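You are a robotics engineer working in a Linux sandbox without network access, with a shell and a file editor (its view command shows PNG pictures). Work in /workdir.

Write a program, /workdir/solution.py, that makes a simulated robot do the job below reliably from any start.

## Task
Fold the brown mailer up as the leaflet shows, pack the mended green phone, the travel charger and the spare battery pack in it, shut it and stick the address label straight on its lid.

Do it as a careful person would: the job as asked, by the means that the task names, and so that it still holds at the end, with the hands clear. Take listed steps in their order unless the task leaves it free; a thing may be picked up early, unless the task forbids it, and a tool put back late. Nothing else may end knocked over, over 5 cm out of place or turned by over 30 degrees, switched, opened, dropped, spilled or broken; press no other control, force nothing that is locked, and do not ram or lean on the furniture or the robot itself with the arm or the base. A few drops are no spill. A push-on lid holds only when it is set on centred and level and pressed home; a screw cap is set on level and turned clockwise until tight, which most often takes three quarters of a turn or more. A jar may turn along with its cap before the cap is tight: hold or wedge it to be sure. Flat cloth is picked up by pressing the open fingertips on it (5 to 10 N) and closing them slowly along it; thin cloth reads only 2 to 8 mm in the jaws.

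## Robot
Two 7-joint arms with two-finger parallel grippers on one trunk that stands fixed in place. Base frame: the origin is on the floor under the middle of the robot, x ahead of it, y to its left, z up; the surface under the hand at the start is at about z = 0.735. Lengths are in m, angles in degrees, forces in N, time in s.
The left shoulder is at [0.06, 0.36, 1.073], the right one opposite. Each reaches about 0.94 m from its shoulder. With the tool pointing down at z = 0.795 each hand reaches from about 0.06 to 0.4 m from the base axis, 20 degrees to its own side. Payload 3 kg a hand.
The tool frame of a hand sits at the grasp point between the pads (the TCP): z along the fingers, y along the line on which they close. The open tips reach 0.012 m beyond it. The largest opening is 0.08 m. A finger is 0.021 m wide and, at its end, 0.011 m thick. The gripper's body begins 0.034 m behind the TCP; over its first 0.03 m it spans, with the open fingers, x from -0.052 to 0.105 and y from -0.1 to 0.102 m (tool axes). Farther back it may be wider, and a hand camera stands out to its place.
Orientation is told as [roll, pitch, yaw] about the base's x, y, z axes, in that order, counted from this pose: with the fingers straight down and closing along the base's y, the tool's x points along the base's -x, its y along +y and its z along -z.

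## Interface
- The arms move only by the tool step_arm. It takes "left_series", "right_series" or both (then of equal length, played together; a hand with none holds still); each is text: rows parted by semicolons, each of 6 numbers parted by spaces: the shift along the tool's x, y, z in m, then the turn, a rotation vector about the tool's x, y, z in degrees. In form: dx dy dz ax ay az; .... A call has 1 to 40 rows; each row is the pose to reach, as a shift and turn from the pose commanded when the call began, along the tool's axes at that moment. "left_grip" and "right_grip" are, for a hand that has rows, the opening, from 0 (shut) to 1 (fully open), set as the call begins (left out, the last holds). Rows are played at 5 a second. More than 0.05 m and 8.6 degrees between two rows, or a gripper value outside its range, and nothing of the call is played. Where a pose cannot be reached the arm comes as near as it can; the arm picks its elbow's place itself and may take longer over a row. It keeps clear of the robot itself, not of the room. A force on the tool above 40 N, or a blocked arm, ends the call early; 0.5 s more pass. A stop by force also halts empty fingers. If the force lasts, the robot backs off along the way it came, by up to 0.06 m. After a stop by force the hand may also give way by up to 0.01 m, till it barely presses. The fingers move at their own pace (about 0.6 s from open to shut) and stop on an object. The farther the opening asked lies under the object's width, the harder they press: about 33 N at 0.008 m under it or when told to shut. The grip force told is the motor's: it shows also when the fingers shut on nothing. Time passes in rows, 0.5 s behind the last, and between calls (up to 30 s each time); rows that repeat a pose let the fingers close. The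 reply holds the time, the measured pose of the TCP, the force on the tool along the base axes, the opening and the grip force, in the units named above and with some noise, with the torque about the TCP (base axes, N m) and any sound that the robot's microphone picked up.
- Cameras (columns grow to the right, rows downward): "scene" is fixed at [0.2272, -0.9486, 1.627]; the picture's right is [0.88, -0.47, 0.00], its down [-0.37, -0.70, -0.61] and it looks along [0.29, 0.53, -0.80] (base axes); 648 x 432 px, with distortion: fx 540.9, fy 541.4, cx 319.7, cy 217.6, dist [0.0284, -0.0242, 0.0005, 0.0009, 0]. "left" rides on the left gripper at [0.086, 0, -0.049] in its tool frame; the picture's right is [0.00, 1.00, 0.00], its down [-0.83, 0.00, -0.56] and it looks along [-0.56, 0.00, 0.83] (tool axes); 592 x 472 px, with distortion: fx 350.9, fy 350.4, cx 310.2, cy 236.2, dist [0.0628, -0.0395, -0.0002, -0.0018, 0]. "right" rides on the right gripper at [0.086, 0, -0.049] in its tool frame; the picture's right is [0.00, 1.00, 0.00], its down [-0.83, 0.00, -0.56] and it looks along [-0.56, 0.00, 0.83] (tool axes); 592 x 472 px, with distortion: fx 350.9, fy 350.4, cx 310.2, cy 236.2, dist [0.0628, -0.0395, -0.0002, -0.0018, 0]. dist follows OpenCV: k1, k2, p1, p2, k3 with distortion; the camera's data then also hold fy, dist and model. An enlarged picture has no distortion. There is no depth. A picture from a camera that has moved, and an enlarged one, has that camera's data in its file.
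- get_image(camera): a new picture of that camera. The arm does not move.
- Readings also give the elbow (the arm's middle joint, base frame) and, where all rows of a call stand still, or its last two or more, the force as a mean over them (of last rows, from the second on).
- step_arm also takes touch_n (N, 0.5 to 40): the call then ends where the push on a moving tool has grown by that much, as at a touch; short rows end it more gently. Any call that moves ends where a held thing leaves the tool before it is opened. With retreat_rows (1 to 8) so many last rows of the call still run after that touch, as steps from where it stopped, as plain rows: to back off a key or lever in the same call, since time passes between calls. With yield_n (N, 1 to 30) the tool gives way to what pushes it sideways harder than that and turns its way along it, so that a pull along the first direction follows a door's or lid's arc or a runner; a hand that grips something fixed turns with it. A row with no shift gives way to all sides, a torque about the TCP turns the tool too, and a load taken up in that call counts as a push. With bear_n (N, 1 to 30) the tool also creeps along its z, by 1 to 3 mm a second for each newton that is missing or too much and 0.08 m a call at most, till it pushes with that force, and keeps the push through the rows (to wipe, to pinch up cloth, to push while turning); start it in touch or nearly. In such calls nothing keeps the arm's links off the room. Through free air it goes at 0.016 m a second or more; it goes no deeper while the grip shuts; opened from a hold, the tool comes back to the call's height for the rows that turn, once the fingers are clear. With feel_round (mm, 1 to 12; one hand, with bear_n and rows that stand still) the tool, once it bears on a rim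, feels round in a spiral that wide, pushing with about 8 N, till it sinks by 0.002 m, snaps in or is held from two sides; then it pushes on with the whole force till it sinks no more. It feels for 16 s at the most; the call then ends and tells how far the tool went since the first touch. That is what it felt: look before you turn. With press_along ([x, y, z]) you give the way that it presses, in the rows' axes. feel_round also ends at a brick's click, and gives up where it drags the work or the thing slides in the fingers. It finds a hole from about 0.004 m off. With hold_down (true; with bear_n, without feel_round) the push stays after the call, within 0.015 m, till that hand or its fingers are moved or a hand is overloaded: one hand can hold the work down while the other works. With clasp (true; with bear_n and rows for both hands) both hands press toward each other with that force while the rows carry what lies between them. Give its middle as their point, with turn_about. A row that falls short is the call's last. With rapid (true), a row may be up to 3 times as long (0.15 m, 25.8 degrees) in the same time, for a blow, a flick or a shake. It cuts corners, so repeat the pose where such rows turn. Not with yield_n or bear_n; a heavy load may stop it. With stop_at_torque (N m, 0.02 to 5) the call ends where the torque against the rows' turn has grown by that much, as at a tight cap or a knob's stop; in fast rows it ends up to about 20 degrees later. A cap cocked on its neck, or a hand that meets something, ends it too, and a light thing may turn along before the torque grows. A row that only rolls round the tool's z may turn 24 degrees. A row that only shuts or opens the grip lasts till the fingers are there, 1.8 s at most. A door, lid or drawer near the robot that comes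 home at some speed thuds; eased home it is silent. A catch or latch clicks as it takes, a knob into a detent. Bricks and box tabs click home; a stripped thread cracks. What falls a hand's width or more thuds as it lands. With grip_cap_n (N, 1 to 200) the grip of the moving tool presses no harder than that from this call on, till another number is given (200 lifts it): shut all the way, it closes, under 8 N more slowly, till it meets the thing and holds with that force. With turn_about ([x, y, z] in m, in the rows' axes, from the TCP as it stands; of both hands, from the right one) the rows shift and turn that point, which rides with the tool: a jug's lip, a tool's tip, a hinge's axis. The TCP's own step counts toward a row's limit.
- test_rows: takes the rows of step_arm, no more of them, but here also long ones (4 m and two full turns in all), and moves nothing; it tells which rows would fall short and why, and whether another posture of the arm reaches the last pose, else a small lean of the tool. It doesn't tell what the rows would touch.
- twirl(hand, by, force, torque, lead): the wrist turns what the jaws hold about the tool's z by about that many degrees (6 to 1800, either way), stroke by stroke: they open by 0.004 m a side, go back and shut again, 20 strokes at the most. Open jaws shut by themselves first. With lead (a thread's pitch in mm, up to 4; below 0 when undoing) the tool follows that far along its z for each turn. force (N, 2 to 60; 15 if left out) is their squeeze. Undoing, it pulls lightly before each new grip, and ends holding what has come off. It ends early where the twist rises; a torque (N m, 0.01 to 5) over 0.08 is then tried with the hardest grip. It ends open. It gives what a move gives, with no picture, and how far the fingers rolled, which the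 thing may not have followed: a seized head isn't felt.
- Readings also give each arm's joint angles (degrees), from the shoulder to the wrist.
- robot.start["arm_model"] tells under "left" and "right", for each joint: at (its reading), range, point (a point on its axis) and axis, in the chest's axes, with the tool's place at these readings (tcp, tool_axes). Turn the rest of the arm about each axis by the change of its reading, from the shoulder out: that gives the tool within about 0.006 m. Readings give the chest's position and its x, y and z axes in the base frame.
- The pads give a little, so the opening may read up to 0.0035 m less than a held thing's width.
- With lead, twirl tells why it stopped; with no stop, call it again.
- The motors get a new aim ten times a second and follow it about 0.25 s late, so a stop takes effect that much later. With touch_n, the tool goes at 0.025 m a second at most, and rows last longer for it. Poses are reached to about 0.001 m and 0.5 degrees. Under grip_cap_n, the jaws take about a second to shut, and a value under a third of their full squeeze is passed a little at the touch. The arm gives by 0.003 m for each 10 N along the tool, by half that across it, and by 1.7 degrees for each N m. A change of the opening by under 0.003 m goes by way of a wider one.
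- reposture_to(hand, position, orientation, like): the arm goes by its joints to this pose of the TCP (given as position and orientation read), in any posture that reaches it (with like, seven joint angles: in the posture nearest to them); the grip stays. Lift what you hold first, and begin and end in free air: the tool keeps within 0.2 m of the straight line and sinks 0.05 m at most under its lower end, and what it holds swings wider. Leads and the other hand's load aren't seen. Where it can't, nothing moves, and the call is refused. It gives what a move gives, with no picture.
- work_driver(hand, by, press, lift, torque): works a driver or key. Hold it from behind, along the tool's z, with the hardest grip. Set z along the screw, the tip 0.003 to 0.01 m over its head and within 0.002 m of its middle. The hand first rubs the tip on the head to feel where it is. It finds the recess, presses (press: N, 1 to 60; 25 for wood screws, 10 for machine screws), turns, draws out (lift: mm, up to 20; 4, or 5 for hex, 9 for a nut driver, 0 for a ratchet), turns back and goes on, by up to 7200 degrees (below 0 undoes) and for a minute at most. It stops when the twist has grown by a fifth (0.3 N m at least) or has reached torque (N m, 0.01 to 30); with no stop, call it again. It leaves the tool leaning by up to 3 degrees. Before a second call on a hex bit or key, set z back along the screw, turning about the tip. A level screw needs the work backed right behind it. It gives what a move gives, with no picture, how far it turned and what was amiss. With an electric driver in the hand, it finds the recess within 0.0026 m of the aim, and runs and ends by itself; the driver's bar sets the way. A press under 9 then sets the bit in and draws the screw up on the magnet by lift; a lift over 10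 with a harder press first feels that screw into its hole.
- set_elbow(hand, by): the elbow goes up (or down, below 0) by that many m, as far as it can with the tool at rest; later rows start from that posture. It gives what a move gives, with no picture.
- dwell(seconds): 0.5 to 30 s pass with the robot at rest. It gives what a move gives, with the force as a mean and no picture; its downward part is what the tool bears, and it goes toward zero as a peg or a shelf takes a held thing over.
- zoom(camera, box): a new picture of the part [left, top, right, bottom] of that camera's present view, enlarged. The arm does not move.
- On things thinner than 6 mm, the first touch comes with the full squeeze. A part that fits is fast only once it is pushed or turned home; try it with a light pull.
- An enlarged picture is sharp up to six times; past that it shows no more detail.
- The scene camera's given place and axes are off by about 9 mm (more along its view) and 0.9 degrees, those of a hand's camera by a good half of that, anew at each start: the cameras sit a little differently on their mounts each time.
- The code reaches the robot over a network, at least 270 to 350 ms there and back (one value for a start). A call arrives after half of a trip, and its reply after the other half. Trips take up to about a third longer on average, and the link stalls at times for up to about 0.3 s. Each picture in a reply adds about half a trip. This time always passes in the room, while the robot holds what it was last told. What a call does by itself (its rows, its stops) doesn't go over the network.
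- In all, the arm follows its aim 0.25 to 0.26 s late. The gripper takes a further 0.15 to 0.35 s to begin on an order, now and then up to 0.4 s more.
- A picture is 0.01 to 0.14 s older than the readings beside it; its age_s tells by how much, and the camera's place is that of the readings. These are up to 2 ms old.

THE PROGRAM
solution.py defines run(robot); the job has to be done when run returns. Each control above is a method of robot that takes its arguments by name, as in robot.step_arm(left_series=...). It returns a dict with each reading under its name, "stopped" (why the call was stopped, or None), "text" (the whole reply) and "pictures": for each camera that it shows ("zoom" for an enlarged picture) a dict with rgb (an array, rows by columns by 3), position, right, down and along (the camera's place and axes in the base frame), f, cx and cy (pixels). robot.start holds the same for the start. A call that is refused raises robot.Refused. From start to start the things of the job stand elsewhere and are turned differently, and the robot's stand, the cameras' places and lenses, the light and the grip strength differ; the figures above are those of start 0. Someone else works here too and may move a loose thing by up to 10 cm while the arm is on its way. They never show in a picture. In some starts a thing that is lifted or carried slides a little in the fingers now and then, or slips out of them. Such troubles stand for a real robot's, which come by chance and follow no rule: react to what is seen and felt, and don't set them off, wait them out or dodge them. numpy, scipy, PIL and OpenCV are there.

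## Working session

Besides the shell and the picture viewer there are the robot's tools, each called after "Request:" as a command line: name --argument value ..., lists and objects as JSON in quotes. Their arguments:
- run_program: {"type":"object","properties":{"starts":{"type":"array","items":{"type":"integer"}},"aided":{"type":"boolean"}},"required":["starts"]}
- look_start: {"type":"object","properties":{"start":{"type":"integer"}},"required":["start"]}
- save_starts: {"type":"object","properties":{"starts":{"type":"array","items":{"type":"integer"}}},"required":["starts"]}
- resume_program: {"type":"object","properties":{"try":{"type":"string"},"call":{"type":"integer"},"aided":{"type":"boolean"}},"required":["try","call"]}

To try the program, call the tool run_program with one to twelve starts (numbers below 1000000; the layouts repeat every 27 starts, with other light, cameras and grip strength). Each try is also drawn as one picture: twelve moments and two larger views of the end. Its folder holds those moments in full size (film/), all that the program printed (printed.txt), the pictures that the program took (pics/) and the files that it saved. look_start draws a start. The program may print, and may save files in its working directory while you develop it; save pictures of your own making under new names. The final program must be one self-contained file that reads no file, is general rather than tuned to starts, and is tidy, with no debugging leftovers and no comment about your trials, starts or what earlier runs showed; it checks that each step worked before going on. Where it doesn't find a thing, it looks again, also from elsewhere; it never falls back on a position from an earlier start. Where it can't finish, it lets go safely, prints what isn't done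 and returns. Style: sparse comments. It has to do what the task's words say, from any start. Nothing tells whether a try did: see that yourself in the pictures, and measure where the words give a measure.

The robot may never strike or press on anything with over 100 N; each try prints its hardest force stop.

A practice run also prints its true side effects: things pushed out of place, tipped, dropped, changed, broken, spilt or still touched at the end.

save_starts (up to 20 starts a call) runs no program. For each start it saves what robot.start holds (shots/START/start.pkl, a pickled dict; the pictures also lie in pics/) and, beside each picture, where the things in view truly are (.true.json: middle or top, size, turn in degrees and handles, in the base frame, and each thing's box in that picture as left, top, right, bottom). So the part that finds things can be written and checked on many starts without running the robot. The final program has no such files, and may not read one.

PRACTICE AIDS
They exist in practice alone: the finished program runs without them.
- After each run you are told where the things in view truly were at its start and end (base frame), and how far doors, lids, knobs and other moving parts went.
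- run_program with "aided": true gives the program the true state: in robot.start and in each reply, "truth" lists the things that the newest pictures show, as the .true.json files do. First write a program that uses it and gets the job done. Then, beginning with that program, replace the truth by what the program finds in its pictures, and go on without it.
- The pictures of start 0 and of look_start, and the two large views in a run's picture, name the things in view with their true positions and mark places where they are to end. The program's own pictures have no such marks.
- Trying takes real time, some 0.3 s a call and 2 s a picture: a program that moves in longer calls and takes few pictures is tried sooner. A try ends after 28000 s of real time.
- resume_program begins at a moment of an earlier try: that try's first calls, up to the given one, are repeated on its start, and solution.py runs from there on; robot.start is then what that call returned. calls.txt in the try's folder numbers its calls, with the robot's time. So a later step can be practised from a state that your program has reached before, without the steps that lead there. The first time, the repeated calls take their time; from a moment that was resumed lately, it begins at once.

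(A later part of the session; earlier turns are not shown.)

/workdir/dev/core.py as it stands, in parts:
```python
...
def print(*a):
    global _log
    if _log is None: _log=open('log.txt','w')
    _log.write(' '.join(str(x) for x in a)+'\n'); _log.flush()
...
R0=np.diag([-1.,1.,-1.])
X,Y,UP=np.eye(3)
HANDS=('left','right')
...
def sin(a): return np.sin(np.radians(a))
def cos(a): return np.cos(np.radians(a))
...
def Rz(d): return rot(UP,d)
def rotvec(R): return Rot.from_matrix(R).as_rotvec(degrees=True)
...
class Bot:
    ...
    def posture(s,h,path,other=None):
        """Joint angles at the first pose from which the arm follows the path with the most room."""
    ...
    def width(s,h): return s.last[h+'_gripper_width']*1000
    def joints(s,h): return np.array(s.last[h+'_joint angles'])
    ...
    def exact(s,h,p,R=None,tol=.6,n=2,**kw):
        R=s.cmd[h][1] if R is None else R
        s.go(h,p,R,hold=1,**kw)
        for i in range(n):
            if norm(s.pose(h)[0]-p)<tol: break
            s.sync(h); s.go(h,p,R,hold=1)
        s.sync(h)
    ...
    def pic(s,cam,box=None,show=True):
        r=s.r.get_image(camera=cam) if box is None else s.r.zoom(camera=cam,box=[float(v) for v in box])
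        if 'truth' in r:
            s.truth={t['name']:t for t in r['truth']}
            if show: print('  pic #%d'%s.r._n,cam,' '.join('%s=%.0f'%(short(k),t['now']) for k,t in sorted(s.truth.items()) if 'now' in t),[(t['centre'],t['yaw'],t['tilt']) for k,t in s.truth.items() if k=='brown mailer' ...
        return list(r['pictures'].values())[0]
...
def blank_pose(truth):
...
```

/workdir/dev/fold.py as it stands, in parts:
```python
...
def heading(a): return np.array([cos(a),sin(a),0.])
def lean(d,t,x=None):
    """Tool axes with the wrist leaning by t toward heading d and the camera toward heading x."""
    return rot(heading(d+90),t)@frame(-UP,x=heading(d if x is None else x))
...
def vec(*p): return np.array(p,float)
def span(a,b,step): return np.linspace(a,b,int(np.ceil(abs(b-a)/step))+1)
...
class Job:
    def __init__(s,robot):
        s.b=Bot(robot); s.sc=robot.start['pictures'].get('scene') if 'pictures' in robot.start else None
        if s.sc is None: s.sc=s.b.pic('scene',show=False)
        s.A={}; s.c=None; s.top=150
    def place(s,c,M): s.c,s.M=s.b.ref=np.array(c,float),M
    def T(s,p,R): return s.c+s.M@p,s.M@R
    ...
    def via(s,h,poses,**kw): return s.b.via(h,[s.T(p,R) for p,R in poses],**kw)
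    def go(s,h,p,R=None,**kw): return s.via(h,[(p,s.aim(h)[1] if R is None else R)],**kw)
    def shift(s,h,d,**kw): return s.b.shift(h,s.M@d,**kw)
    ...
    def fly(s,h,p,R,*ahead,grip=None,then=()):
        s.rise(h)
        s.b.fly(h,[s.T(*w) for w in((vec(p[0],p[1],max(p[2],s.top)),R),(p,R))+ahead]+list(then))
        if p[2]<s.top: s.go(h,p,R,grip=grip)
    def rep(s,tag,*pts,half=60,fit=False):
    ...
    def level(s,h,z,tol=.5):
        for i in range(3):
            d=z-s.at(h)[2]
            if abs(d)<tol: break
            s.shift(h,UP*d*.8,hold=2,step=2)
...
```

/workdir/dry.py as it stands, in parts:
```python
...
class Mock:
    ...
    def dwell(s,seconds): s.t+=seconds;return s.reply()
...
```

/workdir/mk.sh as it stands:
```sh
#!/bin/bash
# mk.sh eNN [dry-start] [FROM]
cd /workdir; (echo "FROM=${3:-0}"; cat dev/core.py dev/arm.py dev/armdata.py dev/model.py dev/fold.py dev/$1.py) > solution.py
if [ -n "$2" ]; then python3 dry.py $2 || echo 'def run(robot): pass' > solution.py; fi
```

```bash
cd /workdir; python3 - <<'E'
import json,glob
for s in range(20):
    t=json.load(open('shots/%d/pics/000_scene.true.json'%s)); t=t if isinstance(t,list) else t['things']
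    print(s,[(x['name'][-6:],x['foot_top_z'][0],x.get('tilt')) for x in t if 'foot_top_z' in x][:5])
E
cat > dev/e25.py <<'E'
def view(P,a,off,dist):
    R=lean(a+180,34-off,a); return P+dist*(heading(a)*sin(off)+UP*cos(off))-R@vec(86,0,-49),R
def run(robot):
    j=Job(robot); b=j.b; out=[]; T={t['name']:t for t in robot.start['truth']}
    def snap(cam,tag,box=None):
        p=b.pic(cam,box,show=False); out.append(dict(tag=tag,cam=cam,pic=p,truth=list(b.truth.values()),q={h:b.joints(h) for h in HANDS},w={h:b.width(h) for h in HANDS})); T.update(b.truth)
    def look(tag,*a):
        b.fly('right',[view(*a)]); robot.dwell(seconds=.5); snap('right',tag)
    b.go('left',vec(430,250,1030),R0)
    look('first',vec(580,-400,737),180,15,480); snap('scene','first')
    c,M=blank_pose(list(T.values())); P=c+M@vec(0,60,0)
    for a,off,d in((180,30,380),(105,15,400),(-80,15,400)): look('cal',P,a,off,d)
    F=vec(*T['label feeder']['centre'])*1000 if 'label feeder' in T else vec(580,0,770)
    look('items',vec(F[0]+10,F[1]-700,737),180,12,420); snap('scene','items')
    for n in('mended green phone','travel charger','spare battery pack'):
        if n in T: look(n,vec(*T[n]['centre'])*1000,-100,10,230)
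    look('label',F+vec(-40,0,40),-100,8,260)
    pickle.dump((robot.start,out),open('data.pkl','wb'))
E
./mk.sh e25 13;  ./mk.sh e25 10; ./mk.sh e25 0
```

```text
0 [('mailer', 0.737, 0), (' phone', 0.735, 0), ('harger', 0.74, 0), ('y pack', 0.735, 0), (' label', 0.81, 0)]
1 [('mailer', 0.737, 0), (' phone', 0.735, 0), ('harger', 0.735, 0), ('y pack', 0.735, 0), (' label', 0.81, 0)]
2 [('mailer', 0.737, 0), (' phone', 0.736, 5), ('harger', 0.735, 0), ('y pack', 0.735, 3), (' label', 0.81, 0)]
3 [('mailer', 0.737, 0), (' phone', 0.735, 0), ('harger', 0.735, 0), ('y pack', 0.735, 0), (' label', 0.81, 0)]
4 [('mailer', 0.737, 0), (' phone', 0.735, 0), ('harger', 0.735, 0), ('y pack', 0.735, 0), (' label', 0.81, 0)]
5 [('mailer', 0.737, 0), (' phone', 0.735, 0), ('harger', 0.735, 0), ('y pack', 0.735, 0), (' label', 0.81, 0)]
6 [('mailer', 0.737, 0), (' phone', 0.738, 1), ('harger', 0.735, 10), ('y pack', 0.735, 0), (' label', 0.81, 0)]
7 [('mailer', 0.737, 0), (' phone', 0.735, 0), ('harger', 0.735, 0), ('y pack', 0.735, 0), (' label', 0.81, 0)]
8 [('mailer', 0.737, 0), (' phone', 0.735, 0), ('harger', 0.735, 0), ('y pack', 0.735, 0), (' label', 0.81, 0)]
9 [('mailer', 0.737, 0), (' phone', 0.735, 4), ('harger', 0.735, 0), ('y pack', 0.735, 0), (' label', 0.81, 0)]
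10 [('mailer', 0.737, 0), (' phone', 0.735, 0), ('harger', 0.735, 0), ('y pack', 0.735, 0), (' label', 0.81, 0)]
11 [('mailer', 0.737, 0), (' phone', 0.735, 0), ('harger', 0.735, 0), ('y pack', 0.735, 0), (' label', 0.81, 0)]
12 [('mailer', 0.737, 0), (' phone', 0.735, 0), ('harger', 0.735, 0), ('y pack', 0.735, 0), (' label', 0.81, 0)]
13 [('mailer', 0.737, 0), (' phone', 0.735, 4), ('harger', 0.735, 0), ('y pack', 0.735, 5), (' label', 0.81, 0)]
14 [('mailer', 0.737, 0), (' phone', 0.735, 3), ('harger', 0.735, 0), ('y pack', 0.735, 3), (' label', 0.81, 0)]
15 [('mailer', 0.737, 0), (' phone', 0.735, 0), ('harger', 0.735, 0), ('y pack', 0.735, 0), (' label', 0.81, 0)]
16 [('mailer', 0.737, 0), (' phone', 0.735, 0), ('harger', 0.735, 0), ('y pack', 0.735, 0), (' label', 0.81, 0)]
17 [('mailer', 0.737, 0), (' phone', 0.735, 0), ('harger', 0.735, 0), ('y pack', 0.737, 3), (' label', 0.81, 0)]
18 [('mailer', 0.737, 0), (' phone', 0.735, 0), ('harger', 0.735, 0), ('y pack', 0.738, 1), (' label', 0.81, 0)]
19 [('mailer', 0.737, 0), (' phone', 0.735, 0), ('harger', 0.735, 0), ('y pack', 0.739, 1), (' label', 0.81, 0)]Traceback (most recent call last):
  File "/workdir/dry.py", line 81, in <module>
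    m=Mock();G['run'](m);seen={}
             ~~~~~~~~^^^
  File "<string>", line 578, in run
  File "<string>", line 123, in go
  File "<string>", line 122, in via
  File "<string>", line 97, in play
  File "/workdir/dry.py", line 32, in step_arm
    if D.min()<g: g=D.min();ij=np.unravel_index(D.argmin(),D.shape);pair=(int(ij[0]),int(ij[1]),JOB[0].M.T@(a[ij[0],:3]-JOB[0].c),JOB[0].M.T@(b[ij[1],:3]-JOB[0].c))
                                                                                                ^^^^^^^^
AttributeError: 'Job' object has no attribute 'M'
Traceback (most recent call last):
  File "/workdir/dry.py", line 81, in <module>
    m=Mock();G['run'](m);seen={}
             ~~~~~~~~^^^
  File "<string>", line 578, in run
  File "<string>", line 123, in go
  File "<string>", line 122, in via
  File "<string>", line 97, in play
  File "/workdir/dry.py", line 32, in step_arm
    if D.min()<g: g=D.min();ij=np.unravel_index(D.argmin(),D.shape);pair=(int(ij[0]),int(ij[1]),JOB[0].M.T@(a[ij[0],:3]-JOB[0].c),JOB[0].M.T@(b[ij[1],:3]-JOB[0].c))
                                                                                                ^^^^^^^^
AttributeError: 'Job' object has no attribute 'M'
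Traceback (most recent call last):
  File "/workdir/dry.py", line 81, in <module>
    m=Mock();G['run'](m);seen={}
             ~~~~~~~~^^^
  File "<string>", line 578, in run
  File "<string>", line 123, in go
  File "<string>", line 122, in via
  File "<string>", line 97, in play
  File "/workdir/dry.py", line 32, in step_arm
    if D.min()<g: g=D.min();ij=np.unravel_index(D.argmin(),D.shape);pair=(int(ij[0]),int(ij[1]),JOB[0].M.T@(a[ij[0],:3]-JOB[0].c),JOB[0].M.T@(b[ij[1],:3]-JOB[0].c))
                                                                                                ^^^^^^^^
AttributeError: 'Job' object has no attribute 'M'
```

```bash
cd /workdir; sed -i 's/s.A={}; s.c=None; s.top=150/s.A={}; s.c=None; s.M=np.eye(3); s.top=150/' dev/fold.py; sed -i 's/pair=(int(ij\[0\]),int(ij\[1\]),.*$/pair=(int(ij[0]),int(ij[1]))/' dry.py; cat >> dev/e25.py <<'E'
    if min(abs(T[n]['centre'][1]*1000-F[1]+325) for n in T if n.split()[-1] in('phone','charger','pack'))<295: return
    s=j; s.place(c,M); h='right'; x0,y0=F[0]+15,F[1]-325; goal=vec(np.clip(x0-90,420,570),min(y0+60,-245),738.5); S=vec(min(x0-30,590),y0,738.5); mid=vec(0,38,0)
    y1=rotvec(M)[2]; turn=(185-y1+180)%360-180; a=c+M@mid; e=goal+Rz(185)@mid
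    way=[(a,y1),(S,y1)]+[(S,y1+t) for t in span(0,turn,10)[1:]]+[(e,y1+turn)]
    opts=[]
    for g in(1,-1):
        for cam in(0,180):
            p=vec(g*126,170.6,11); R=lean(0,0,g*13+cam); path=[(o+Rz(y)@(p+UP*3-mid),Rz(y)@R) for o,y in way]
            f=b.posture(h,[s.T(p+UP*140,R)]+path); opts.append((f[0][0],p,R,path)); print(g,cam,f[0][0])
    _,p,R,path=max(opts,key=lambda o:o[0]); s.free=1
    s.fly(h,p+UP*25,R,then=path,grip=74); b.exact(h,*s.T(p+UP*4,R)); s.level(h,11,.3); s.rep('open',p,half=40)
    s.shift(h,UP*0,grip=0,hold=5); s.rep('shut',p,half=40); s.shift(h,UP*3,hold=1)
    b.via(h,path[1:],step=14,ang=4,hold=1,soft=True); s.place(goal,Rz(185)); print('goal',goal); s.rep('carried',(0,40,0),half=130)
    s.shift(h,-UP*2,hold=1); s.shift(h,UP*0,grip=72,hold=3); s.shift(h,UP*80); s.rep('left',(0,40,0),half=130)
E
for s in 10 0 16; do ./mk.sh e25 $s; done
```

```text
Traceback (most recent call last):
  File "/workdir/dry.py", line 81, in <module>
    m=Mock();G['run'](m);seen={}
             ~~~~~~~~^^^
  File "<string>", line 586, in run
  File "<string>", line 577, in look
  File "<string>", line 61, in fly
Trouble: out of reach
Traceback (most recent call last):
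  File "/workdir/dry.py", line 81, in <module>
    m=Mock();G['run'](m);seen={}
             ~~~~~~~~^^^
  File "<string>", line 587, in run
_pickle.PicklingError: Can't pickle <class '__main__.W'>: attribute lookup W on __main__ failed
Traceback (most recent call last):
  File "/workdir/dry.py", line 81, in <module>
    m=Mock();G['run'](m);seen={}
             ~~~~~~~~^^^
  File "<string>", line 587, in run
_pickle.PicklingError: Can't pickle <class '__main__.W'>: attribute lookup W on __main__ failed
```

```bash
cd /workdir; sed -i "s/w={h:b.width(h) for h in HANDS}/w={h:float(b.width(h)) for h in HANDS}/; s/look('label',F+vec(-40,0,40),-100,8,260)/look('label',F+vec(-40,0,40),215,20,260)/" dev/e25.py; for s in 10 0 16 13 2 4 1; do ./mk.sh e25 $s | tail -4; done; wc -l solution.py
```

```text
dry ok gap 254 42 calls 60 s
dry ok gap 333 31 calls 34 s
dry ok gap 349 42 calls 60 s
dry ok gap 266 31 calls 34 s
dry ok gap 279 31 calls 34 s
dry ok gap 270 42 calls 60 s
dry ok gap 224 42 calls 60 s
601 solution.py
```

Request:
run_program --starts '[0,1,2,4,5,6,10,11,13,15,18,19]' --aided true

```text
start 0: the program ran to its end; ended at 45 s after 30 calls; force stops 0; side effects: none; picture: runs/090_start0/film.png
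truly, at the start (base frame, m): brown mailer middle [0.656, -0.478, 0.739], turned 29.0 degrees; mended green phone middle [0.542, -0.722, 0.743], turned -79.0 degrees; brown mailer inside top [0.654, -0.475, 0.74], turned 29.0 degrees; travel charger middle [0.598, -0.63, 0.75], turned -175.0 degrees; spare battery pack middle [0.654, -0.727, 0.743], turned 80.0 degrees; address label middle [0.533, -0.034, 0.81], turned -89.0 degrees; label feeder middle [0.576, -0.034, 0.772], turned -89.0 degrees; coin motor middle [0.167, -0.73, 0.745], turned -180.0 degrees; earpiece middle [0.167, -0.79, 0.745], turned -180.0 degrees; front camera middle [0.117, -0.79, 0.745], turned -180.0 degrees; charging board middle [0.117, -0.73, 0.745], turned -180.0 degrees; thumb nut middle [0.49, 0.105, 0.744], turned 90.0 degrees; main board middle [0.107, -0.668, 0.745], turned 180.0 degrees; thumb nut middle [0.565, 0.105, 0.744], turned 90.0 degrees; orange battery middle [0.092, -0.875, 0.746], turned -180.0 degrees; brown mailer tuck flap middle [0.539, -0.27, 0.739], turned to 0.0 degrees (shut 90.0, open 0.0)
truly, at the end (base frame, m): brown mailer middle [0.656, -0.478, 0.739], turned 29.0 degrees; mended green phone middle [0.542, -0.722, 0.743], turned -79.0 degrees; brown mailer inside top [0.654, -0.475, 0.74], turned 29.0 degrees; travel charger middle [0.598, -0.63, 0.75], turned -175.0 degrees; spare battery pack middle [0.654, -0.727, 0.743], turned 80.0 degrees; address label middle [0.533, -0.034, 0.81], turned -89.0 degrees; label feeder middle [0.576, -0.034, 0.772], turned -89.0 degrees; thumb nut middle [0.49, 0.105, 0.744], turned 90.0 degrees; thumb nut middle [0.565, 0.105, 0.744], turned 90.0 degrees; thumb nut middle [0.49, 0.175, 0.744], turned 90.0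 degrees; screen press base middle [0.527, 0.3, 0.774], turned -90.0 degrees; thumb nut middle [0.565, 0.175, 0.744], turned 90.0 degrees; brown mailer tuck flap middle [0.539, -0.27, 0.739], turned to 0.0 degrees (shut 90.0, open 0.0); pressure plate middle [0.705, 0.12, 0.749], turned -90.0 degrees; cross bar middle [0.525, 0.463, 0.741], turned -90.0 degrees; brown mailer right lid wing middle [0.667, -0.285, 0.739], turned to -0.0 degrees (shut 90.0, open 0.0)
truly, parts that move: brown mailer tuck flap turns from 90 (shut) to 0 (open) degrees: 0 at the start, 0 to 0 on the way, 0 at the end; brown mailer left lid wing turns from 90 (shut) to 0 (open) degrees: 0 at the start, 0 to 0 on the way, 0 at the end; brown mailer left back ear turns from 90 (shut) to 0 (open) degrees: 0 at the start, 0 to 0 on the way, 0 at the end; brown mailer lid turns from 90 (shut) to 0 (open) degrees: 0 at the start, 0 to 0 on the way, 0 at the end; brown mailer back wall turns from 90 (shut) to 0 (open) degrees: 0 at the start, 0 to 0 on the way, 0 at the end; brown mailer left outer wall turns from 90 (shut) to 0 (open) degrees: 0 at the start, 0 to 0 on the way, 0 at the end; brown mailer left wall top turns from 90 (shut) to 0 (open) degrees: 0 at the start, 0 to 0 on the way, 0 at the end; brown mailer left inner wall turns from 90 (shut) to 0 (open) degrees: 0 at the start, 0 to 0 on the way, 0 at the end

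start 1: the program ran to its end; ended at 79 s after 48 calls; force stops 1, the hardest at 40 N; side effects: none; picture: runs/090_start1/film.png
truly, at the start (base frame, m): brown mailer middle [0.5, -0.385, 0.738], turned 130.0 degrees; mended green phone middle [0.437, -0.705, 0.743], turned 26.0 degrees; brown mailer inside top [0.497, -0.387, 0.74], turned 130.0 degrees; travel charger middle [0.576, -0.642, 0.745], turned -149.0 degrees; spare battery pack middle [0.824, -0.61, 0.743], turned 66.0 degrees; address label middle [0.523, 0.015, 0.81], turned -90.0 degrees; label feeder middle [0.566, 0.015, 0.772], turned -90.0 degrees; brown mailer right front ear middle [0.488, -0.247, 0.738], turned to -0.0 degrees (shut 90.0, open 0.0); brown mailer lid middle [0.376, -0.49, 0.738], turned to -0.0 degrees (shut 90.0, open 0.0); brown mailer right inner wall middle [0.376, -0.239, 0.738], turned to -0.0 degrees (shut 90.0, open 0.0); brown mailer back wall middle [0.437, -0.438, 0.738], turned to -0.0 degrees (shut 90.0, open 0.0); brown mailer right lid wing middle [0.308, -0.411, 0.738], turned to -0.0 degrees (shut 90.0, open 0.0); brown mailer right wall top middle [0.397, -0.264, 0.738], turned to -0.0 degrees (shut 90.0, open 0.0); brown mailer right back ear middle [0.365, -0.351, 0.738], turned to 0.0 degrees (shut 90.0, open 0.0); brown mailer tuck flap middle [0.318, -0.54, 0.738], turned to -0.0 degrees (shut 90.0, open 0.0); brown mailer right outer wall middle [0.419, -0.29, 0.738], turned to -0.0 degrees (shut 90.0, open 0.0)
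truly, at the end (base frame, m): brown mailer middle [0.504, -0.354, 0.739], turned 132.0 degrees; mended green phone middle [0.437, -0.705, 0.743], turned 26.0 degrees; brown mailer inside top [0.501, -0.356, 0.74], turned 132.0 degrees; travel charger middle [0.576, -0.642, 0.745], turned -149.0 degrees; spare battery pack middle [0.824, -0.61, 0.743], turned 66.0 degrees; address label middle [0.523, 0.015, 0.81], turned -90.0 degrees; brown mailer left back ear middle [0.518, -0.491, 0.739], turned to -0.0 degrees (shut 90.0, open 0.0); brown mailer left lid wing middle [0.452, -0.539, 0.739], turned to 0.1 degrees (shut 90.0, open 0.0); brown mailer left outer wall middle [0.586, -0.446, 0.739], turned to -0.0 degrees (shut 90.0, open 0.0); brown mailer left wall top middle [0.609, -0.472, 0.739], turned to 0.1 degrees (shut 90.0, open 0.0); brown mailer left inner wall middle [0.631, -0.496, 0.739], turned to 0.0 degrees (shut 90.0, open 0.0); brown mailer back wall middle [0.443, -0.408, 0.739], turned to 0.0 degrees (shut 90.0, open 0.0); brown mailer lid middle [0.382, -0.461, 0.739], turned to -0.0 degrees (shut 90.0, open 0.0); brown mailer left front ear middle [0.639, -0.384, 0.739], turned to 0.1 degrees (shut 90.0, open 0.0); brown mailer tuck flap middle [0.325, -0.512, 0.739], turned to 0.0 degrees (shut 90.0, open 0.0); brown mailer front wall middle [0.565, -0.299, 0.739], turned to 0.1 degrees (shut 90.0, open 0.0)
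truly, parts that move: brown mailer right front ear turns from 90 (shut) to 0 (open) degrees: -0 at the start, -0 to -0 on the way, -0 at the end; brown mailer lid turns from 90 (shut) to 0 (open) degrees: -0 at the start, -0.4 to -0 on the way, -0 at the end; brown mailer right inner wall turns from 90 (shut) to 0 (open) degrees: -0 at the start, -0 to -0 on the way, -0 at the end; brown mailer back wall turns from 90 (shut) to 0 (open) degrees: -0 at the start, -0 to 0.2 on the way, 0 at the end; brown mailer right lid wing turns from 90 (shut) to 0 (open) degrees: -0 at the start, -0 to -0 on the way, -0 at the end; brown mailer right wall top turns from 90 (shut) to 0 (open) degrees: -0 at the start, -0 to -0 on the way, -0 at the end; brown mailer right back ear turns from 90 (shut) to 0 (open) degrees: 0 at the start, 0 to 0 on the way, 0 at the end; brown mailer tuck flap turns from 90 (shut) to 0 (open) degrees: -0 at the start, -0 to -0 on the way, 0 at the end

start 2: the program ran to its end; ended at 48 s after 30 calls; force stops 0; side effects: none; picture: runs/090_start2/film.png
truly, at the start (base frame, m): brown mailer middle [0.556, -0.543, 0.739], turned -31.0 degrees; mended green phone middle [0.422, -0.592, 0.747], turned -109.0 degrees; brown mailer inside top [0.558, -0.539, 0.74], turned -31.0 degrees; travel charger middle [0.43, -0.713, 0.745], turned 131.0 degrees; spare battery pack middle [0.787, -0.601, 0.746], turned -107.0 degrees; address label middle [0.523, 0.015, 0.81], turned -90.0 degrees; label feeder middle [0.566, 0.015, 0.772], turned -90.0 degrees; brown mailer left inner wall middle [0.392, -0.445, 0.739], turned to -0.0 degrees (shut 90.0, open 0.0); brown mailer left wall top middle [0.42, -0.462, 0.739],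 turned to -0.0 degrees (shut 90.0, open 0.0); brown mailer left front ear middle [0.418, -0.554, 0.739], turned to 0.6 degrees (shut 90.0, open 0.0); brown mailer left outer wall middle [0.449, -0.479, 0.739], turned to -0.1 degrees (shut 90.0, open 0.0); thumb nut middle [0.515, 0.155, 0.744], turned 90.0 degrees; brown mailer left lid wing middle [0.55, -0.35, 0.739], turned to -0.0 degrees (shut 90.0, open 0.0); brown mailer left back ear middle [0.501, -0.416, 0.739], turned to -0.0 degrees (shut 90.0, open 0.0); brown mailer tuck flap middle [0.678, -0.337, 0.739], turned to -0.0 degrees (shut 90.0, open 0.0); pressure plate middle [0.655, 0.17, 0.749], turned -90.0 degrees
truly, at the end (base frame, m): brown mailer middle [0.556, -0.543, 0.739], turned -31.0 degrees; mended green phone middle [0.422, -0.592, 0.747], turned -109.0 degrees; brown mailer inside top [0.558, -0.539, 0.74], turned -31.0 degrees; travel charger middle [0.43, -0.713, 0.745], turned 131.0 degrees; spare battery pack middle [0.787, -0.601, 0.746], turned -107.0 degrees; address label middle [0.523, 0.015, 0.81], turned -90.0 degrees; label feeder middle [0.566, 0.015, 0.772], turned -90.0 degrees; thumb nut middle [0.515, 0.155, 0.744], turned 90.0 degrees; thumb nut middle [0.44, 0.225, 0.744], turned 90.0 degrees; thumb nut middle [0.44, 0.155, 0.744], turned 90.0 degrees; thumb nut middle [0.515, 0.225, 0.744], turned 90.0 degrees; screen press base middle [0.477, 0.35, 0.774], turned -90.0 degrees; pressure plate middle [0.655, 0.17, 0.749], turned -90.0 degrees; yellow rubber pad middle [0.655, 0.26, 0.747], turned -90.0 degrees; new screen middle [0.655, 0.35, 0.745], turned -90.0 degrees; white phone body middle [0.655, 0.44, 0.747], turned -90.0 degrees
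truly, parts that move: brown mailer left inner wall turns from 90 (shut) to 0 (open) degrees: -0 at the start, -0 to -0 on the way, -0 at the end; brown mailer left wall top turns from 90 (shut) to 0 (open) degrees: -0 at the start, -0 to -0 on the way, -0 at the end; brown mailer left front ear turns from 90 (shut) to 0 (open) degrees: 0.6 at the start, 0.6 to 0.6 on the way, 0.6 at the end; brown mailer left outer wall turns from 90 (shut) to 0 (open) degrees: -0.1 at the start, -0.1 to -0.1 on the way, -0.1 at the end; brown mailer left lid wing turns from 90 (shut) to 0 (open) degrees: -0 at the start, -0 to -0 on the way, -0 at the end; brown mailer left back ear turns from 90 (shut) to 0 (open) degrees: -0 at the start, -0 to -0 on the way, -0 at the end; brown mailer tuck flap turns from 90 (shut) to 0 (open) degrees: -0 at the start, -0 to -0 on the way, -0 at the end; brown mailer back wall turns from 90 (shut) to 0 (open) degrees: -0.3 at the start, -0.3 to -0.3 on the way, -0.3 at the end

start 4: the program crashed; ended at 65 s after 38 calls; force stops 0; side effects: pk box left dust is still touched; picture: runs/090_start4/film.png
truly, at the start (base frame, m): brown mailer middle [0.565, -0.37, 0.738], turned 103.0 degrees; mended green phone middle [0.402, -0.824, 0.743], turned -69.0 degrees; brown mailer inside top [0.562, -0.371, 0.74], turned 103.0 degrees; travel charger middle [0.458, -0.729, 0.745], turned -8.0 degrees; spare battery pack middle [0.55, -0.777, 0.743], turned 136.0 degrees; address label middle [0.473, -0.085, 0.81], turned -90.0 degrees; label feeder middle [0.516, -0.085, 0.772], turned -90.0 degrees; thumb nut middle [0.465, 0.055, 0.744], turned 90.0 degrees; brown mailer right inner wall middle [0.523, -0.184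, 0.738], turned to -0.0 degrees (shut 90.0, open 0.0); brown mailer left lid wing middle [0.43, -0.508, 0.738], turned to 0.0 degrees (shut 90.0, open 0.0); thumb nut middle [0.39, 0.055, 0.744], turned 90.0 degrees; brown mailer left back ear middle [0.512, -0.498, 0.738], turned to 0.0 degrees (shut 90.0, open 0.0); brown mailer right wall top middle [0.53, -0.217, 0.738], turned to -0.0 degrees (shut 90.0, open 0.0); pressure plate middle [0.605, 0.07, 0.749], turned -90.0 degrees; brown mailer lid middle [0.407, -0.407, 0.738], turned to -0.0 degrees (shut 90.0, open 0.0); thumb nut middle [0.465, 0.125, 0.744], turned 90.0 degrees
truly, at the end (base frame, m): brown mailer middle [0.587, -0.361, 0.739], turned 100.0 degrees; mended green phone middle [0.402, -0.824, 0.743], turned -69.0 degrees; brown mailer inside top [0.583, -0.361, 0.74], turned 100.0 degrees; travel charger middle [0.458, -0.729, 0.745], turned -8.0 degrees; spare battery pack middle [0.55, -0.777, 0.743], turned 136.0 degrees; address label middle [0.474, -0.084, 0.81], turned -87.0 degrees; brown mailer left lid wing middle [0.445, -0.491, 0.739], turned to -0.0 degrees (shut 90.0, open 0.0); brown mailer left back ear middle [0.527, -0.485, 0.739], turned to 0.4 degrees (shut 90.0, open 0.0); brown mailer lid middle [0.427, -0.388, 0.739], turned to -0.0 degrees (shut 90.0, open 0.0); brown mailer tuck flap middle [0.351, -0.401, 0.739], turned to 0.0 degrees (shut 90.0, open 0.0); brown mailer back wall middle [0.506, -0.375, 0.739], turned to 0.0 degrees (shut 90.0, open 0.0); brown mailer left wall top middle [0.614, -0.516, 0.739], turned to 0.0 degrees (shut 90.0, open 0.0); brown mailer left outer wall middle [0.608, -0.483, 0.739], turned to 0.2 degrees (shut 90.0, open 0.0); brown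 mailer left inner wall middle [0.619, -0.549, 0.739], turned to 0.0 degrees (shut 90.0, open 0.0); brown mailer right lid wing middle [0.409, -0.286, 0.739], turned to 0.1 degrees (shut 90.0, open 0.0); brown mailer left front ear middle [0.685, -0.458, 0.739], turned to 0.0 degrees (shut 90.0, open 0.0)
truly, parts that move: brown mailer right inner wall turns from 90 (shut) to 0 (open) degrees: -0 at the start, -0 to -0 on the way, -0 at the end; brown mailer left lid wing turns from 90 (shut) to 0 (open) degrees: 0 at the start, 0 to 0 on the way, -0 at the end; brown mailer left back ear turns from 90 (shut) to 0 (open) degrees: 0 at the start, 0 to 0.4 on the way, 0.4 at the end; brown mailer right wall top turns from 90 (shut) to 0 (open) degrees: -0 at the start, -0 to -0 on the way, -0 at the end; brown mailer lid turns from 90 (shut) to 0 (open) degrees: -0 at the start, -0 to -0 on the way, -0 at the end; brown mailer back wall turns from 90 (shut) to 0 (open) degrees: -0 at the start, -0 to -0 on the way, 0 at the end; brown mailer left outer wall turns from 90 (shut) to 0 (open) degrees: -0 at the start, -0 to 0.2 on the way, 0.2 at the end; brown mailer tuck flap turns from 90 (shut) to 0 (open) degrees: -0 at the start, -0 to -0 on the way, 0 at the end
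Traceback (most recent call last):
  File "solution.py", line 599, in run
    s.shift(h,UP*0,grip=0,hold=5); s.rep('shut',p,half=40); s.shift(h,UP*3,hold=1)
    ~~~~~~~^^^^^^^^^^^^^^^^^^^^^^
  File "solution.py", line 292, in shift
    def shift(s,h,d,**kw): return s.b.shift(h,s.M@d,**kw)
                                  ~~~~~~~~~^^^^^^^^^^^^^^
  File "solution.py", line 124, in shift
    def shift(s,h,d,**kw): return s.go(h,s.cmd[h][0]+d,**kw)
                                  ~~~~^^^^^^^^^^^^^^^^^^^^^^
  File "solution.py", line 123, in go
    def go(s,h,p,R=None,**kw): return s.via(h,[(p,s.cmd[h][1] if R is None else R)],**kw)
                                      ~~~~~^^^^^^^^^^^^^^^^^^^^^^^^^^^^^^^^^^^^^^^^^^^^^^
  File "solution.py", line 122, in via
    return s.play({h:path+[path[-1]]*hold},{h:grip},**kw)
           ~~~~~~^^^^^^^^^^^^^^^^^^^^^^^^^^^^^^^^^^^^^^^^
  File "solution.py", line 115, in play
    if not soft and 'as much as was asked' not in s.last['text']: raise Trouble(s.last['stopped'])
                                                                  ^^^^^^^^^^^^^^^^^^^^^^^^^^^^^^^^
<run_path>.Trouble: stopped in row 2 (right hand): the held thing left the tool; the commanded pose is now the measured one

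start 5: the program ran to its end; ended at 79 s after 47 calls; force stops 0; side effects: none; picture: runs/090_start5/film.png
truly, at the start (base frame, m): brown mailer middle [0.591, -0.381, 0.738], turned 88.0 degrees; mended green phone middle [0.423, -0.707, 0.743], turned -87.0 degrees; brown mailer inside top [0.587, -0.381, 0.74], turned 88.0 degrees; travel charger middle [0.546, -0.668, 0.745], turned -78.0 degrees; spare battery pack middle [0.637, -0.667, 0.743], turned -69.0 degrees; address label middle [0.462, -0.038, 0.81], turned -89.0 degrees; label feeder middle [0.505, -0.037, 0.772], turned -89.0 degrees; brown mailer left back ear middle [0.507, -0.491, 0.738], turned to 0.0 degrees (shut 90.0, open 0.0); brown mailer left lid wing middle [0.426, -0.481, 0.738], turned to 0.0 degrees (shut 90.0, open 0.0); thumb nut middle [0.465, 0.105, 0.744], turned 90.0 degrees; brown mailer left outer wall middle [0.588, -0.505, 0.738], turned to -0.0 degrees (shut 90.0, open 0.0); brown mailer left wall top middle [0.587, -0.539, 0.738], turned to -0.0 degrees (shut 90.0, open 0.0); brown mailer left inner wall middle [0.586, -0.572, 0.738], turned to -0.0 degrees (shut 90.0, open 0.0); brown mailer back wall middle [0.509, -0.379, 0.738], turned to -0.0 degrees (shut 90.0, open 0.0); brown mailer lid middle [0.429, -0.377, 0.738], turned to -0.0 degrees (shut 90.0, open 0.0); thumb nut middle [0.39, 0.105, 0.744], turned 90.0 degrees
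truly, at the end (base frame, m): brown mailer middle [0.605, -0.351, 0.739], turned 90.0 degrees; mended green phone middle [0.423, -0.707, 0.743], turned -87.0 degrees; brown mailer inside top [0.601, -0.351, 0.74], turned 90.0 degrees; travel charger middle [0.546, -0.668, 0.745], turned -78.0 degrees; address label middle [0.462, -0.038, 0.81], turned -89.0 degrees; brown mailer left outer wall middle [0.605, -0.475, 0.739], turned to 0.0 degrees (shut 90.0, open 0.0); brown mailer left back ear middle [0.525, -0.464, 0.739], turned to 0.1 degrees (shut 90.0, open 0.0); brown mailer left wall top middle [0.606, -0.509, 0.739], turned to 0.7 degrees (shut 90.0, open 0.0); brown mailer left inner wall middle [0.606, -0.542, 0.739], turned to 0.1 degrees (shut 90.0, open 0.0); brown mailer left front ear middle [0.686, -0.463, 0.739], turned to 0.0 degrees (shut 90.0, open 0.0); brown mailer back wall middle [0.523, -0.351, 0.739], turned to 0.0 degrees (shut 90.0, open 0.0); brown mailer left lid wing middle [0.443, -0.456, 0.739], turned to 0.1 degrees (shut 90.0, open 0.0); brown mailer front wall middle [0.687, -0.351, 0.739], turned to 0.1 degrees (shut 90.0, open 0.0); brown mailer lid middle [0.443, -0.351, 0.739], turned to -0.0 degrees (shut 90.0, open 0.0); brown mailer right back ear middle [0.525, -0.239, 0.739], turned to 0.1 degrees (shut 90.0, open 0.0); brown mailer tuck flap middle [0.366, -0.351, 0.739], turned to 0.1 degrees (shut 90.0, open 0.0)
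truly, parts that move: brown mailer left back ear turns from 90 (shut) to 0 (open) degrees: 0 at the start, 0 to 0.1 on the way, 0.1 at the end; brown mailer left lid wing turns from 90 (shut) to 0 (open) degrees: 0 at the start, 0 to 0.1 on the way, 0.1 at the end; brown mailer left outer wall turns from 90 (shut) to 0 (open) degrees: -0 at the start, -0 to -0 on the way, 0 at the end; brown mailer left wall top turns from 90 (shut) to 0 (open) degrees: -0 at the start, -0 to 0.7 on the way, 0.7 at the end; brown mailer left inner wall turns from 90 (shut) to 0 (open) degrees: -0 at the start, -0 to 0.1 on the way, 0.1 at the end; brown mailer back wall turns from 90 (shut) to 0 (open) degrees: -0 at the start, -0 to -0 on the way, 0 at the end; brown mailer lid turns from 90 (shut) to 0 (open) degrees: -0 at the start, -0.1 to -0 on the way, -0 at the end; brown mailer tuck flap turns from 90 (shut) to 0 (open) degrees: -0 at the start, -0 to 0.1 on the way, 0.1 at the end

start 6: the program crashed; ended at 57 s after 34 calls; force stops 1, the hardest at 51 N; side effects: pk charger is still touched; picture: runs/090_start6/film.png
truly, at the start (base frame, m): brown mailer middle [0.633, -0.465, 0.739], turned 160.0 degrees; mended green phone middle [0.483, -0.638, 0.747], turned -170.0 degrees; brown mailer inside top [0.631, -0.468, 0.741], turned 160.0 degrees; travel charger middle [0.7, -0.617, 0.751], turned 77.0 degrees; spare battery pack middle [0.836, -0.61, 0.743], turned -79.0 degrees; address label middle [0.619, 0.02, 0.81], turned -88.0 degrees; brown mailer right back ear middle [0.5, -0.502, 0.739], turned to -0.0 degrees (shut 90.0, open 0.0); brown mailer right lid wing middle [0.479, -0.582, 0.738], turned to 0.2 degrees (shut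 90.0, open 0.0); brown mailer right inner wall middle [0.453, -0.4, 0.739], turned to -0.0 degrees (shut 90.0, open 0.0); brown mailer right wall top middle [0.484, -0.411, 0.739], turned to -0.0 degrees (shut 90.0, open 0.0); brown mailer right outer wall middle [0.516, -0.423, 0.739], turned to -0.2 degrees (shut 90.0, open 0.0); brown mailer lid middle [0.578, -0.617, 0.738], turned to -0.3 degrees (shut 90.0, open 0.0); brown mailer back wall middle [0.605, -0.542, 0.739], turned to -0.5 degrees (shut 90.0, open 0.0); label feeder middle [0.662, 0.021, 0.772], turned -88.0 degrees; brown mailer tuck flap middle [0.552, -0.69, 0.737], turned to 0.4 degrees (shut 90.0, open 0.0); brown mailer right front ear middle [0.554, -0.351, 0.74], turned to -0.0 degrees (shut 90.0, open 0.0)
truly, at the end (base frame, m): brown mailer middle [0.633, -0.465, 0.739], turned 160.0 degrees; mended green phone middle [0.483, -0.637, 0.747], turned -170.0 degrees; brown mailer inside top [0.631, -0.468, 0.741], turned 160.0 degrees; travel charger middle [0.707, -0.612, 0.75], turned 76.0 degrees; spare battery pack middle [0.836, -0.61, 0.743], turned -79.0 degrees; address label middle [0.619, 0.02, 0.81], turned -88.0 degrees; brown mailer left lid wing middle [0.676, -0.653, 0.737], turned to -0.3 degrees (shut 90.0, open 0.0); brown mailer left back ear middle [0.711, -0.578, 0.738], turned to 0.1 degrees (shut 90.0, open 0.0); brown mailer lid middle [0.578, -0.617, 0.738], turned to 0.6 degrees (shut 90.0, open 0.0); brown mailer tuck flap middle [0.552, -0.69, 0.737], turned to 0.0 degrees (shut 90.0, open 0.0); brown mailer back wall middle [0.605, -0.542, 0.739], turned to -0.8 degrees (shut 90.0, open 0.0); brown mailer left outer wall middle [0.749, -0.507, 0.739], turned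 to 0.2 degrees (shut 90.0, open 0.0); brown mailer left wall top middle [0.781, -0.518, 0.739], turned to 0.0 degrees (shut 90.0, open 0.0); brown mailer left inner wall middle [0.812, -0.529, 0.739], turned to 0.0 degrees (shut 90.0, open 0.0); brown mailer right lid wing middle [0.479, -0.582, 0.738], turned to -0.0 degrees (shut 90.0, open 0.0); brown mailer left front ear middle [0.766, -0.427, 0.739], turned to 0.2 degrees (shut 90.0, open 0.0)
truly, parts that move: brown mailer right back ear turns from 90 (shut) to 0 (open) degrees: -0 at the start, -0 to -0 on the way, -0 at the end; brown mailer right lid wing turns from 90 (shut) to 0 (open) degrees: 0.2 at the start, -0.1 to 0.2 on the way, -0 at the end; brown mailer right inner wall turns from 90 (shut) to 0 (open) degrees: -0 at the start, -0 to -0 on the way, -0 at the end; brown mailer right wall top turns from 90 (shut) to 0 (open) degrees: -0 at the start, -0 to -0 on the way, -0 at the end; brown mailer right outer wall turns from 90 (shut) to 0 (open) degrees: -0.2 at the start, -0.2 to -0.2 on the way, -0.2 at the end; brown mailer lid turns from 90 (shut) to 0 (open) degrees: -0.3 at the start, -0.3 to 2.3 on the way, 0.6 at the end; brown mailer back wall turns from 90 (shut) to 0 (open) degrees: -0.5 at the start, -0.8 to -0.5 on the way, -0.8 at the end; brown mailer tuck flap turns from 90 (shut) to 0 (open) degrees: 0.4 at the start, 0 to 0.4 on the way, 0 at the end
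Traceback (most recent call last):
  File "solution.py", line 598, in run
    s.fly(h,p+UP*25,R,then=path,grip=74); b.exact(h,*s.T(p+UP*4,R)); s.level(h,11,.3); s.rep('open',p,half=40)
                                          ~~~~~~~^^^^^^^^^^^^^^^^^^
  File "solution.py", line 130, in exact
    s.sync(h); s.go(h,p,R,hold=1)
               ~~~~^^^^^^^^^^^^^^
  File "solution.py", line 123, in go
    def go(s,h,p,R=None,**kw): return s.via(h,[(p,s.cmd[h][1] if R is None else R)],**kw)
                                      ~~~~~^^^^^^^^^^^^^^^^^^^^^^^^^^^^^^^^^^^^^^^^^^^^^^
  File "solution.py", line 122, in via
    return s.play({h:path+[path[-1]]*hold},{h:grip},**kw)
           ~~~~~~^^^^^^^^^^^^^^^^^^^^^^^^^^^^^^^^^^^^^^^^
  File "solution.py", line 115, in play
    if not soft and 'as much as was asked' not in s.last['text']: raise Trouble(s.last['stopped'])
                                                                  ^^^^^^^^^^^^^^^^^^^^^^^^^^^^^^^^
<run_path>.Trouble: stopped in row 2 (right hand): the force on the tool passed its limit at 51 N (the readings are from after the stop); the commanded pose is now the measured one

start 10: the program crashed; ended at 73 s after 44 calls; force stops 1, the hardest at 40 N; side effects: none; picture: runs/090_start10/film.png
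truly, at the start (base frame, m): brown mailer middle [0.437, -0.342, 0.738], turned -99.0 degrees; mended green phone middle [0.349, -0.674, 0.743], turned -160.0 degrees; brown mailer inside top [0.441, -0.343, 0.74], turned -99.0 degrees; travel charger middle [0.482, -0.625, 0.745], turned 124.0 degrees; spare battery pack middle [0.575, -0.665, 0.743], turned -141.0 degrees; address label middle [0.458, 0.022, 0.81], turned -89.0 degrees; label feeder middle [0.501, 0.023, 0.772], turned -89.0 degrees; brown mailer right inner wall middle [0.406, -0.53, 0.738], turned to -0.0 degrees (shut 90.0, open 0.0); brown mailer right wall top middle [0.411, -0.498, 0.738], turned to -0.0 degrees (shut 90.0, open 0.0); brown mailer left inner wall middle [0.468, -0.154, 0.738], turned to -0.0 degrees (shut 90.0, open 0.0); brown mailer right front ear middle [0.339, -0.44, 0.738], turned to -0.0 degrees (shut 90.0, open 0.0); brown mailer right outer wall middle [0.417, -0.464, 0.738], turned to -0.0 degrees (shut 90.0, open 0.0); brown mailer left wall top middle [0.462, -0.186, 0.738], turned to -0.0 degrees (shut 90.0, open 0.0); brown mailer left outer wall middle [0.457, -0.22, 0.738], turned to -0.0 degrees (shut 90.0, open 0.0); brown mailer right back ear middle [0.498, -0.466, 0.738], turned to 0.0 degrees (shut 90.0, open 0.0); brown mailer left front ear middle [0.376, -0.218, 0.738], turned to -0.0 degrees (shut 90.0, open 0.0)
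truly, at the end (base frame, m): brown mailer middle [0.415, -0.359, 0.739], turned -101.0 degrees; brown mailer inside top [0.419, -0.359, 0.74], turned -101.0 degrees; travel charger middle [0.482, -0.625, 0.745], turned 124.0 degrees; spare battery pack middle [0.575, -0.665, 0.743], turned -141.0 degrees; address label middle [0.458, 0.022, 0.81], turned -89.0 degrees; brown mailer lid middle [0.575, -0.391, 0.738], turned to 0.1 degrees (shut 90.0, open 0.0); brown mailer back wall middle [0.496, -0.375, 0.739], turned to -0.1 degrees (shut 90.0, open 0.0); brown mailer tuck flap middle [0.65, -0.406, 0.739], turned to 0.4 degrees (shut 90.0, open 0.0); brown mailer right lid wing middle [0.554, -0.493, 0.739], turned to 0.4 degrees (shut 90.0, open 0.0); brown mailer left lid wing middle [0.595, -0.289, 0.739], turned to 0.4 degrees (shut 90.0, open 0.0); brown mailer right back ear middle [0.472, -0.485, 0.739], turned to 0.1 degrees (shut 90.0, open 0.0); brown mailer left back ear middle [0.517, -0.264, 0.739], turned to 0.1 degrees (shut 90.0, open 0.0); brown mailer right outer wall middle [0.391, -0.48, 0.739], turned to 0.0 degrees (shut 90.0, open 0.0); brown mailer right wall top middle [0.384, -0.513, 0.739], turned to 0.0 degrees (shut 90.0, open 0.0); brown mailer left outer wall middle [0.44, -0.237, 0.739], turned to 0.1 degrees (shut 90.0, open 0.0); brown mailer right inner wall middle [0.378, -0.546, 0.739], turned to -0.0 degrees (shut 90.0, open 0.0)
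truly, parts that move: brown mailer right inner wall turns from 90 (shut) to 0 (open) degrees: -0 at the start, -0 to -0 on the way, -0 at the end; brown mailer right wall top turns from 90 (shut) to 0 (open) degrees: -0 at the start, -0 to -0 on the way, 0 at the end; brown mailer left inner wall turns from 90 (shut) to 0 (open) degrees: -0 at the start, -0 to 0.1 on the way, 0.1 at the end; brown mailer right front ear turns from 90 (shut) to 0 (open) degrees: -0 at the start, -0 to -0 on the way, -0 at the end; brown mailer right outer wall turns from 90 (shut) to 0 (open) degrees: -0 at the start, -0 to 0.1 on the way, 0 at the end; brown mailer left wall top turns from 90 (shut) to 0 (open) degrees: -0 at the start, -0 to 0.1 on the way, 0.1 at the end; brown mailer left outer wall turns from 90 (shut) to 0 (open) degrees: -0 at the start, -0 to 0.1 on the way, 0.1 at the end; brown mailer right back ear turns from 90 (shut) to 0 (open) degrees: 0 at the start, 0 to 0.1 on the way, 0.1 at the end
Traceback (most recent call last):
  File "solution.py", line 601, in run
    s.shift(h,-UP*2,hold=1); s.shift(h,UP*0,grip=72,hold=3); s.shift(h,UP*80); s.rep('left',(0,40,0),half=130)
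                             ~~~~~~~^^^^^^^^^^^^^^^^^^^^^^^
  File "solution.py", line 292, in shift
    def shift(s,h,d,**kw): return s.b.shift(h,s.M@d,**kw)
                                  ~~~~~~~~~^^^^^^^^^^^^^^
  File "solution.py", line 124, in shift
    def shift(s,h,d,**kw): return s.go(h,s.cmd[h][0]+d,**kw)
                                  ~~~~^^^^^^^^^^^^^^^^^^^^^^
  File "solution.py", line 123, in go
    def go(s,h,p,R=None,**kw): return s.via(h,[(p,s.cmd[h][1] if R is None else R)],**kw)
                                      ~~~~~^^^^^^^^^^^^^^^^^^^^^^^^^^^^^^^^^^^^^^^^^^^^^^
  File "solution.py", line 122, in via
    return s.play({h:path+[path[-1]]*hold},{h:grip},**kw)
           ~~~~~~^^^^^^^^^^^^^^^^^^^^^^^^^^^^^^^^^^^^^^^^
  File "solution.py", line 115, in play
    if not soft and 'as much as was asked' not in s.last['text']: raise Trouble(s.last['stopped'])
                                                                  ^^^^^^^^^^^^^^^^^^^^^^^^^^^^^^^^
<run_path>.Trouble: stopped in row 1 (right hand): the force on the tool passed its limit at 40 N (the readings are from after the stop); the commanded pose is now the measured one

start 11: the program ran to its end; ended at 85 s after 48 calls; force stops 0; side effects: none; picture: runs/090_start11/film.png
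truly, at the start (base frame, m): brown mailer middle [0.661, -0.39, 0.738], turned 86.0 degrees; mended green phone middle [0.539, -0.695, 0.743], turned 30.0 degrees; brown mailer inside top [0.657, -0.389, 0.74], turned 86.0 degrees; travel charger middle [0.416, -0.724, 0.745], turned -125.0 degrees; spare battery pack middle [0.649, -0.767, 0.743], turned 9.0 degrees; address label middle [0.516, 0.013, 0.81], turned -87.0 degrees; label feeder middle [0.559, 0.015, 0.772], turned -87.0 degrees; brown mailer left lid wing middle [0.491, -0.482, 0.738], turned to 0.0 degrees (shut 90.0, open 0.0); brown mailer tuck flap middle [0.422, -0.373, 0.738], turned to -0.0 degrees (shut 90.0, open 0.0); thumb nut middle [0.515, 0.155, 0.744], turned 90.0 degrees; brown mailer lid middle [0.499, -0.378, 0.738], turned to -0.0 degrees (shut 90.0, open 0.0); thumb nut middle [0.44, 0.155, 0.744], turned 90.0 degrees; brown mailer left back ear middle [0.573, -0.496, 0.738], turned to 0.0 degrees (shut 90.0, open 0.0); pressure plate middle [0.655, 0.17, 0.749], turned -90.0 degrees; brown mailer back wall middle [0.579, -0.384, 0.738], turned to -0.0 degrees (shut 90.0, open 0.0); brown mailer right inner wall middle [0.674, -0.199, 0.738], turned to -0.0 degrees (shut 90.0, open 0.0)
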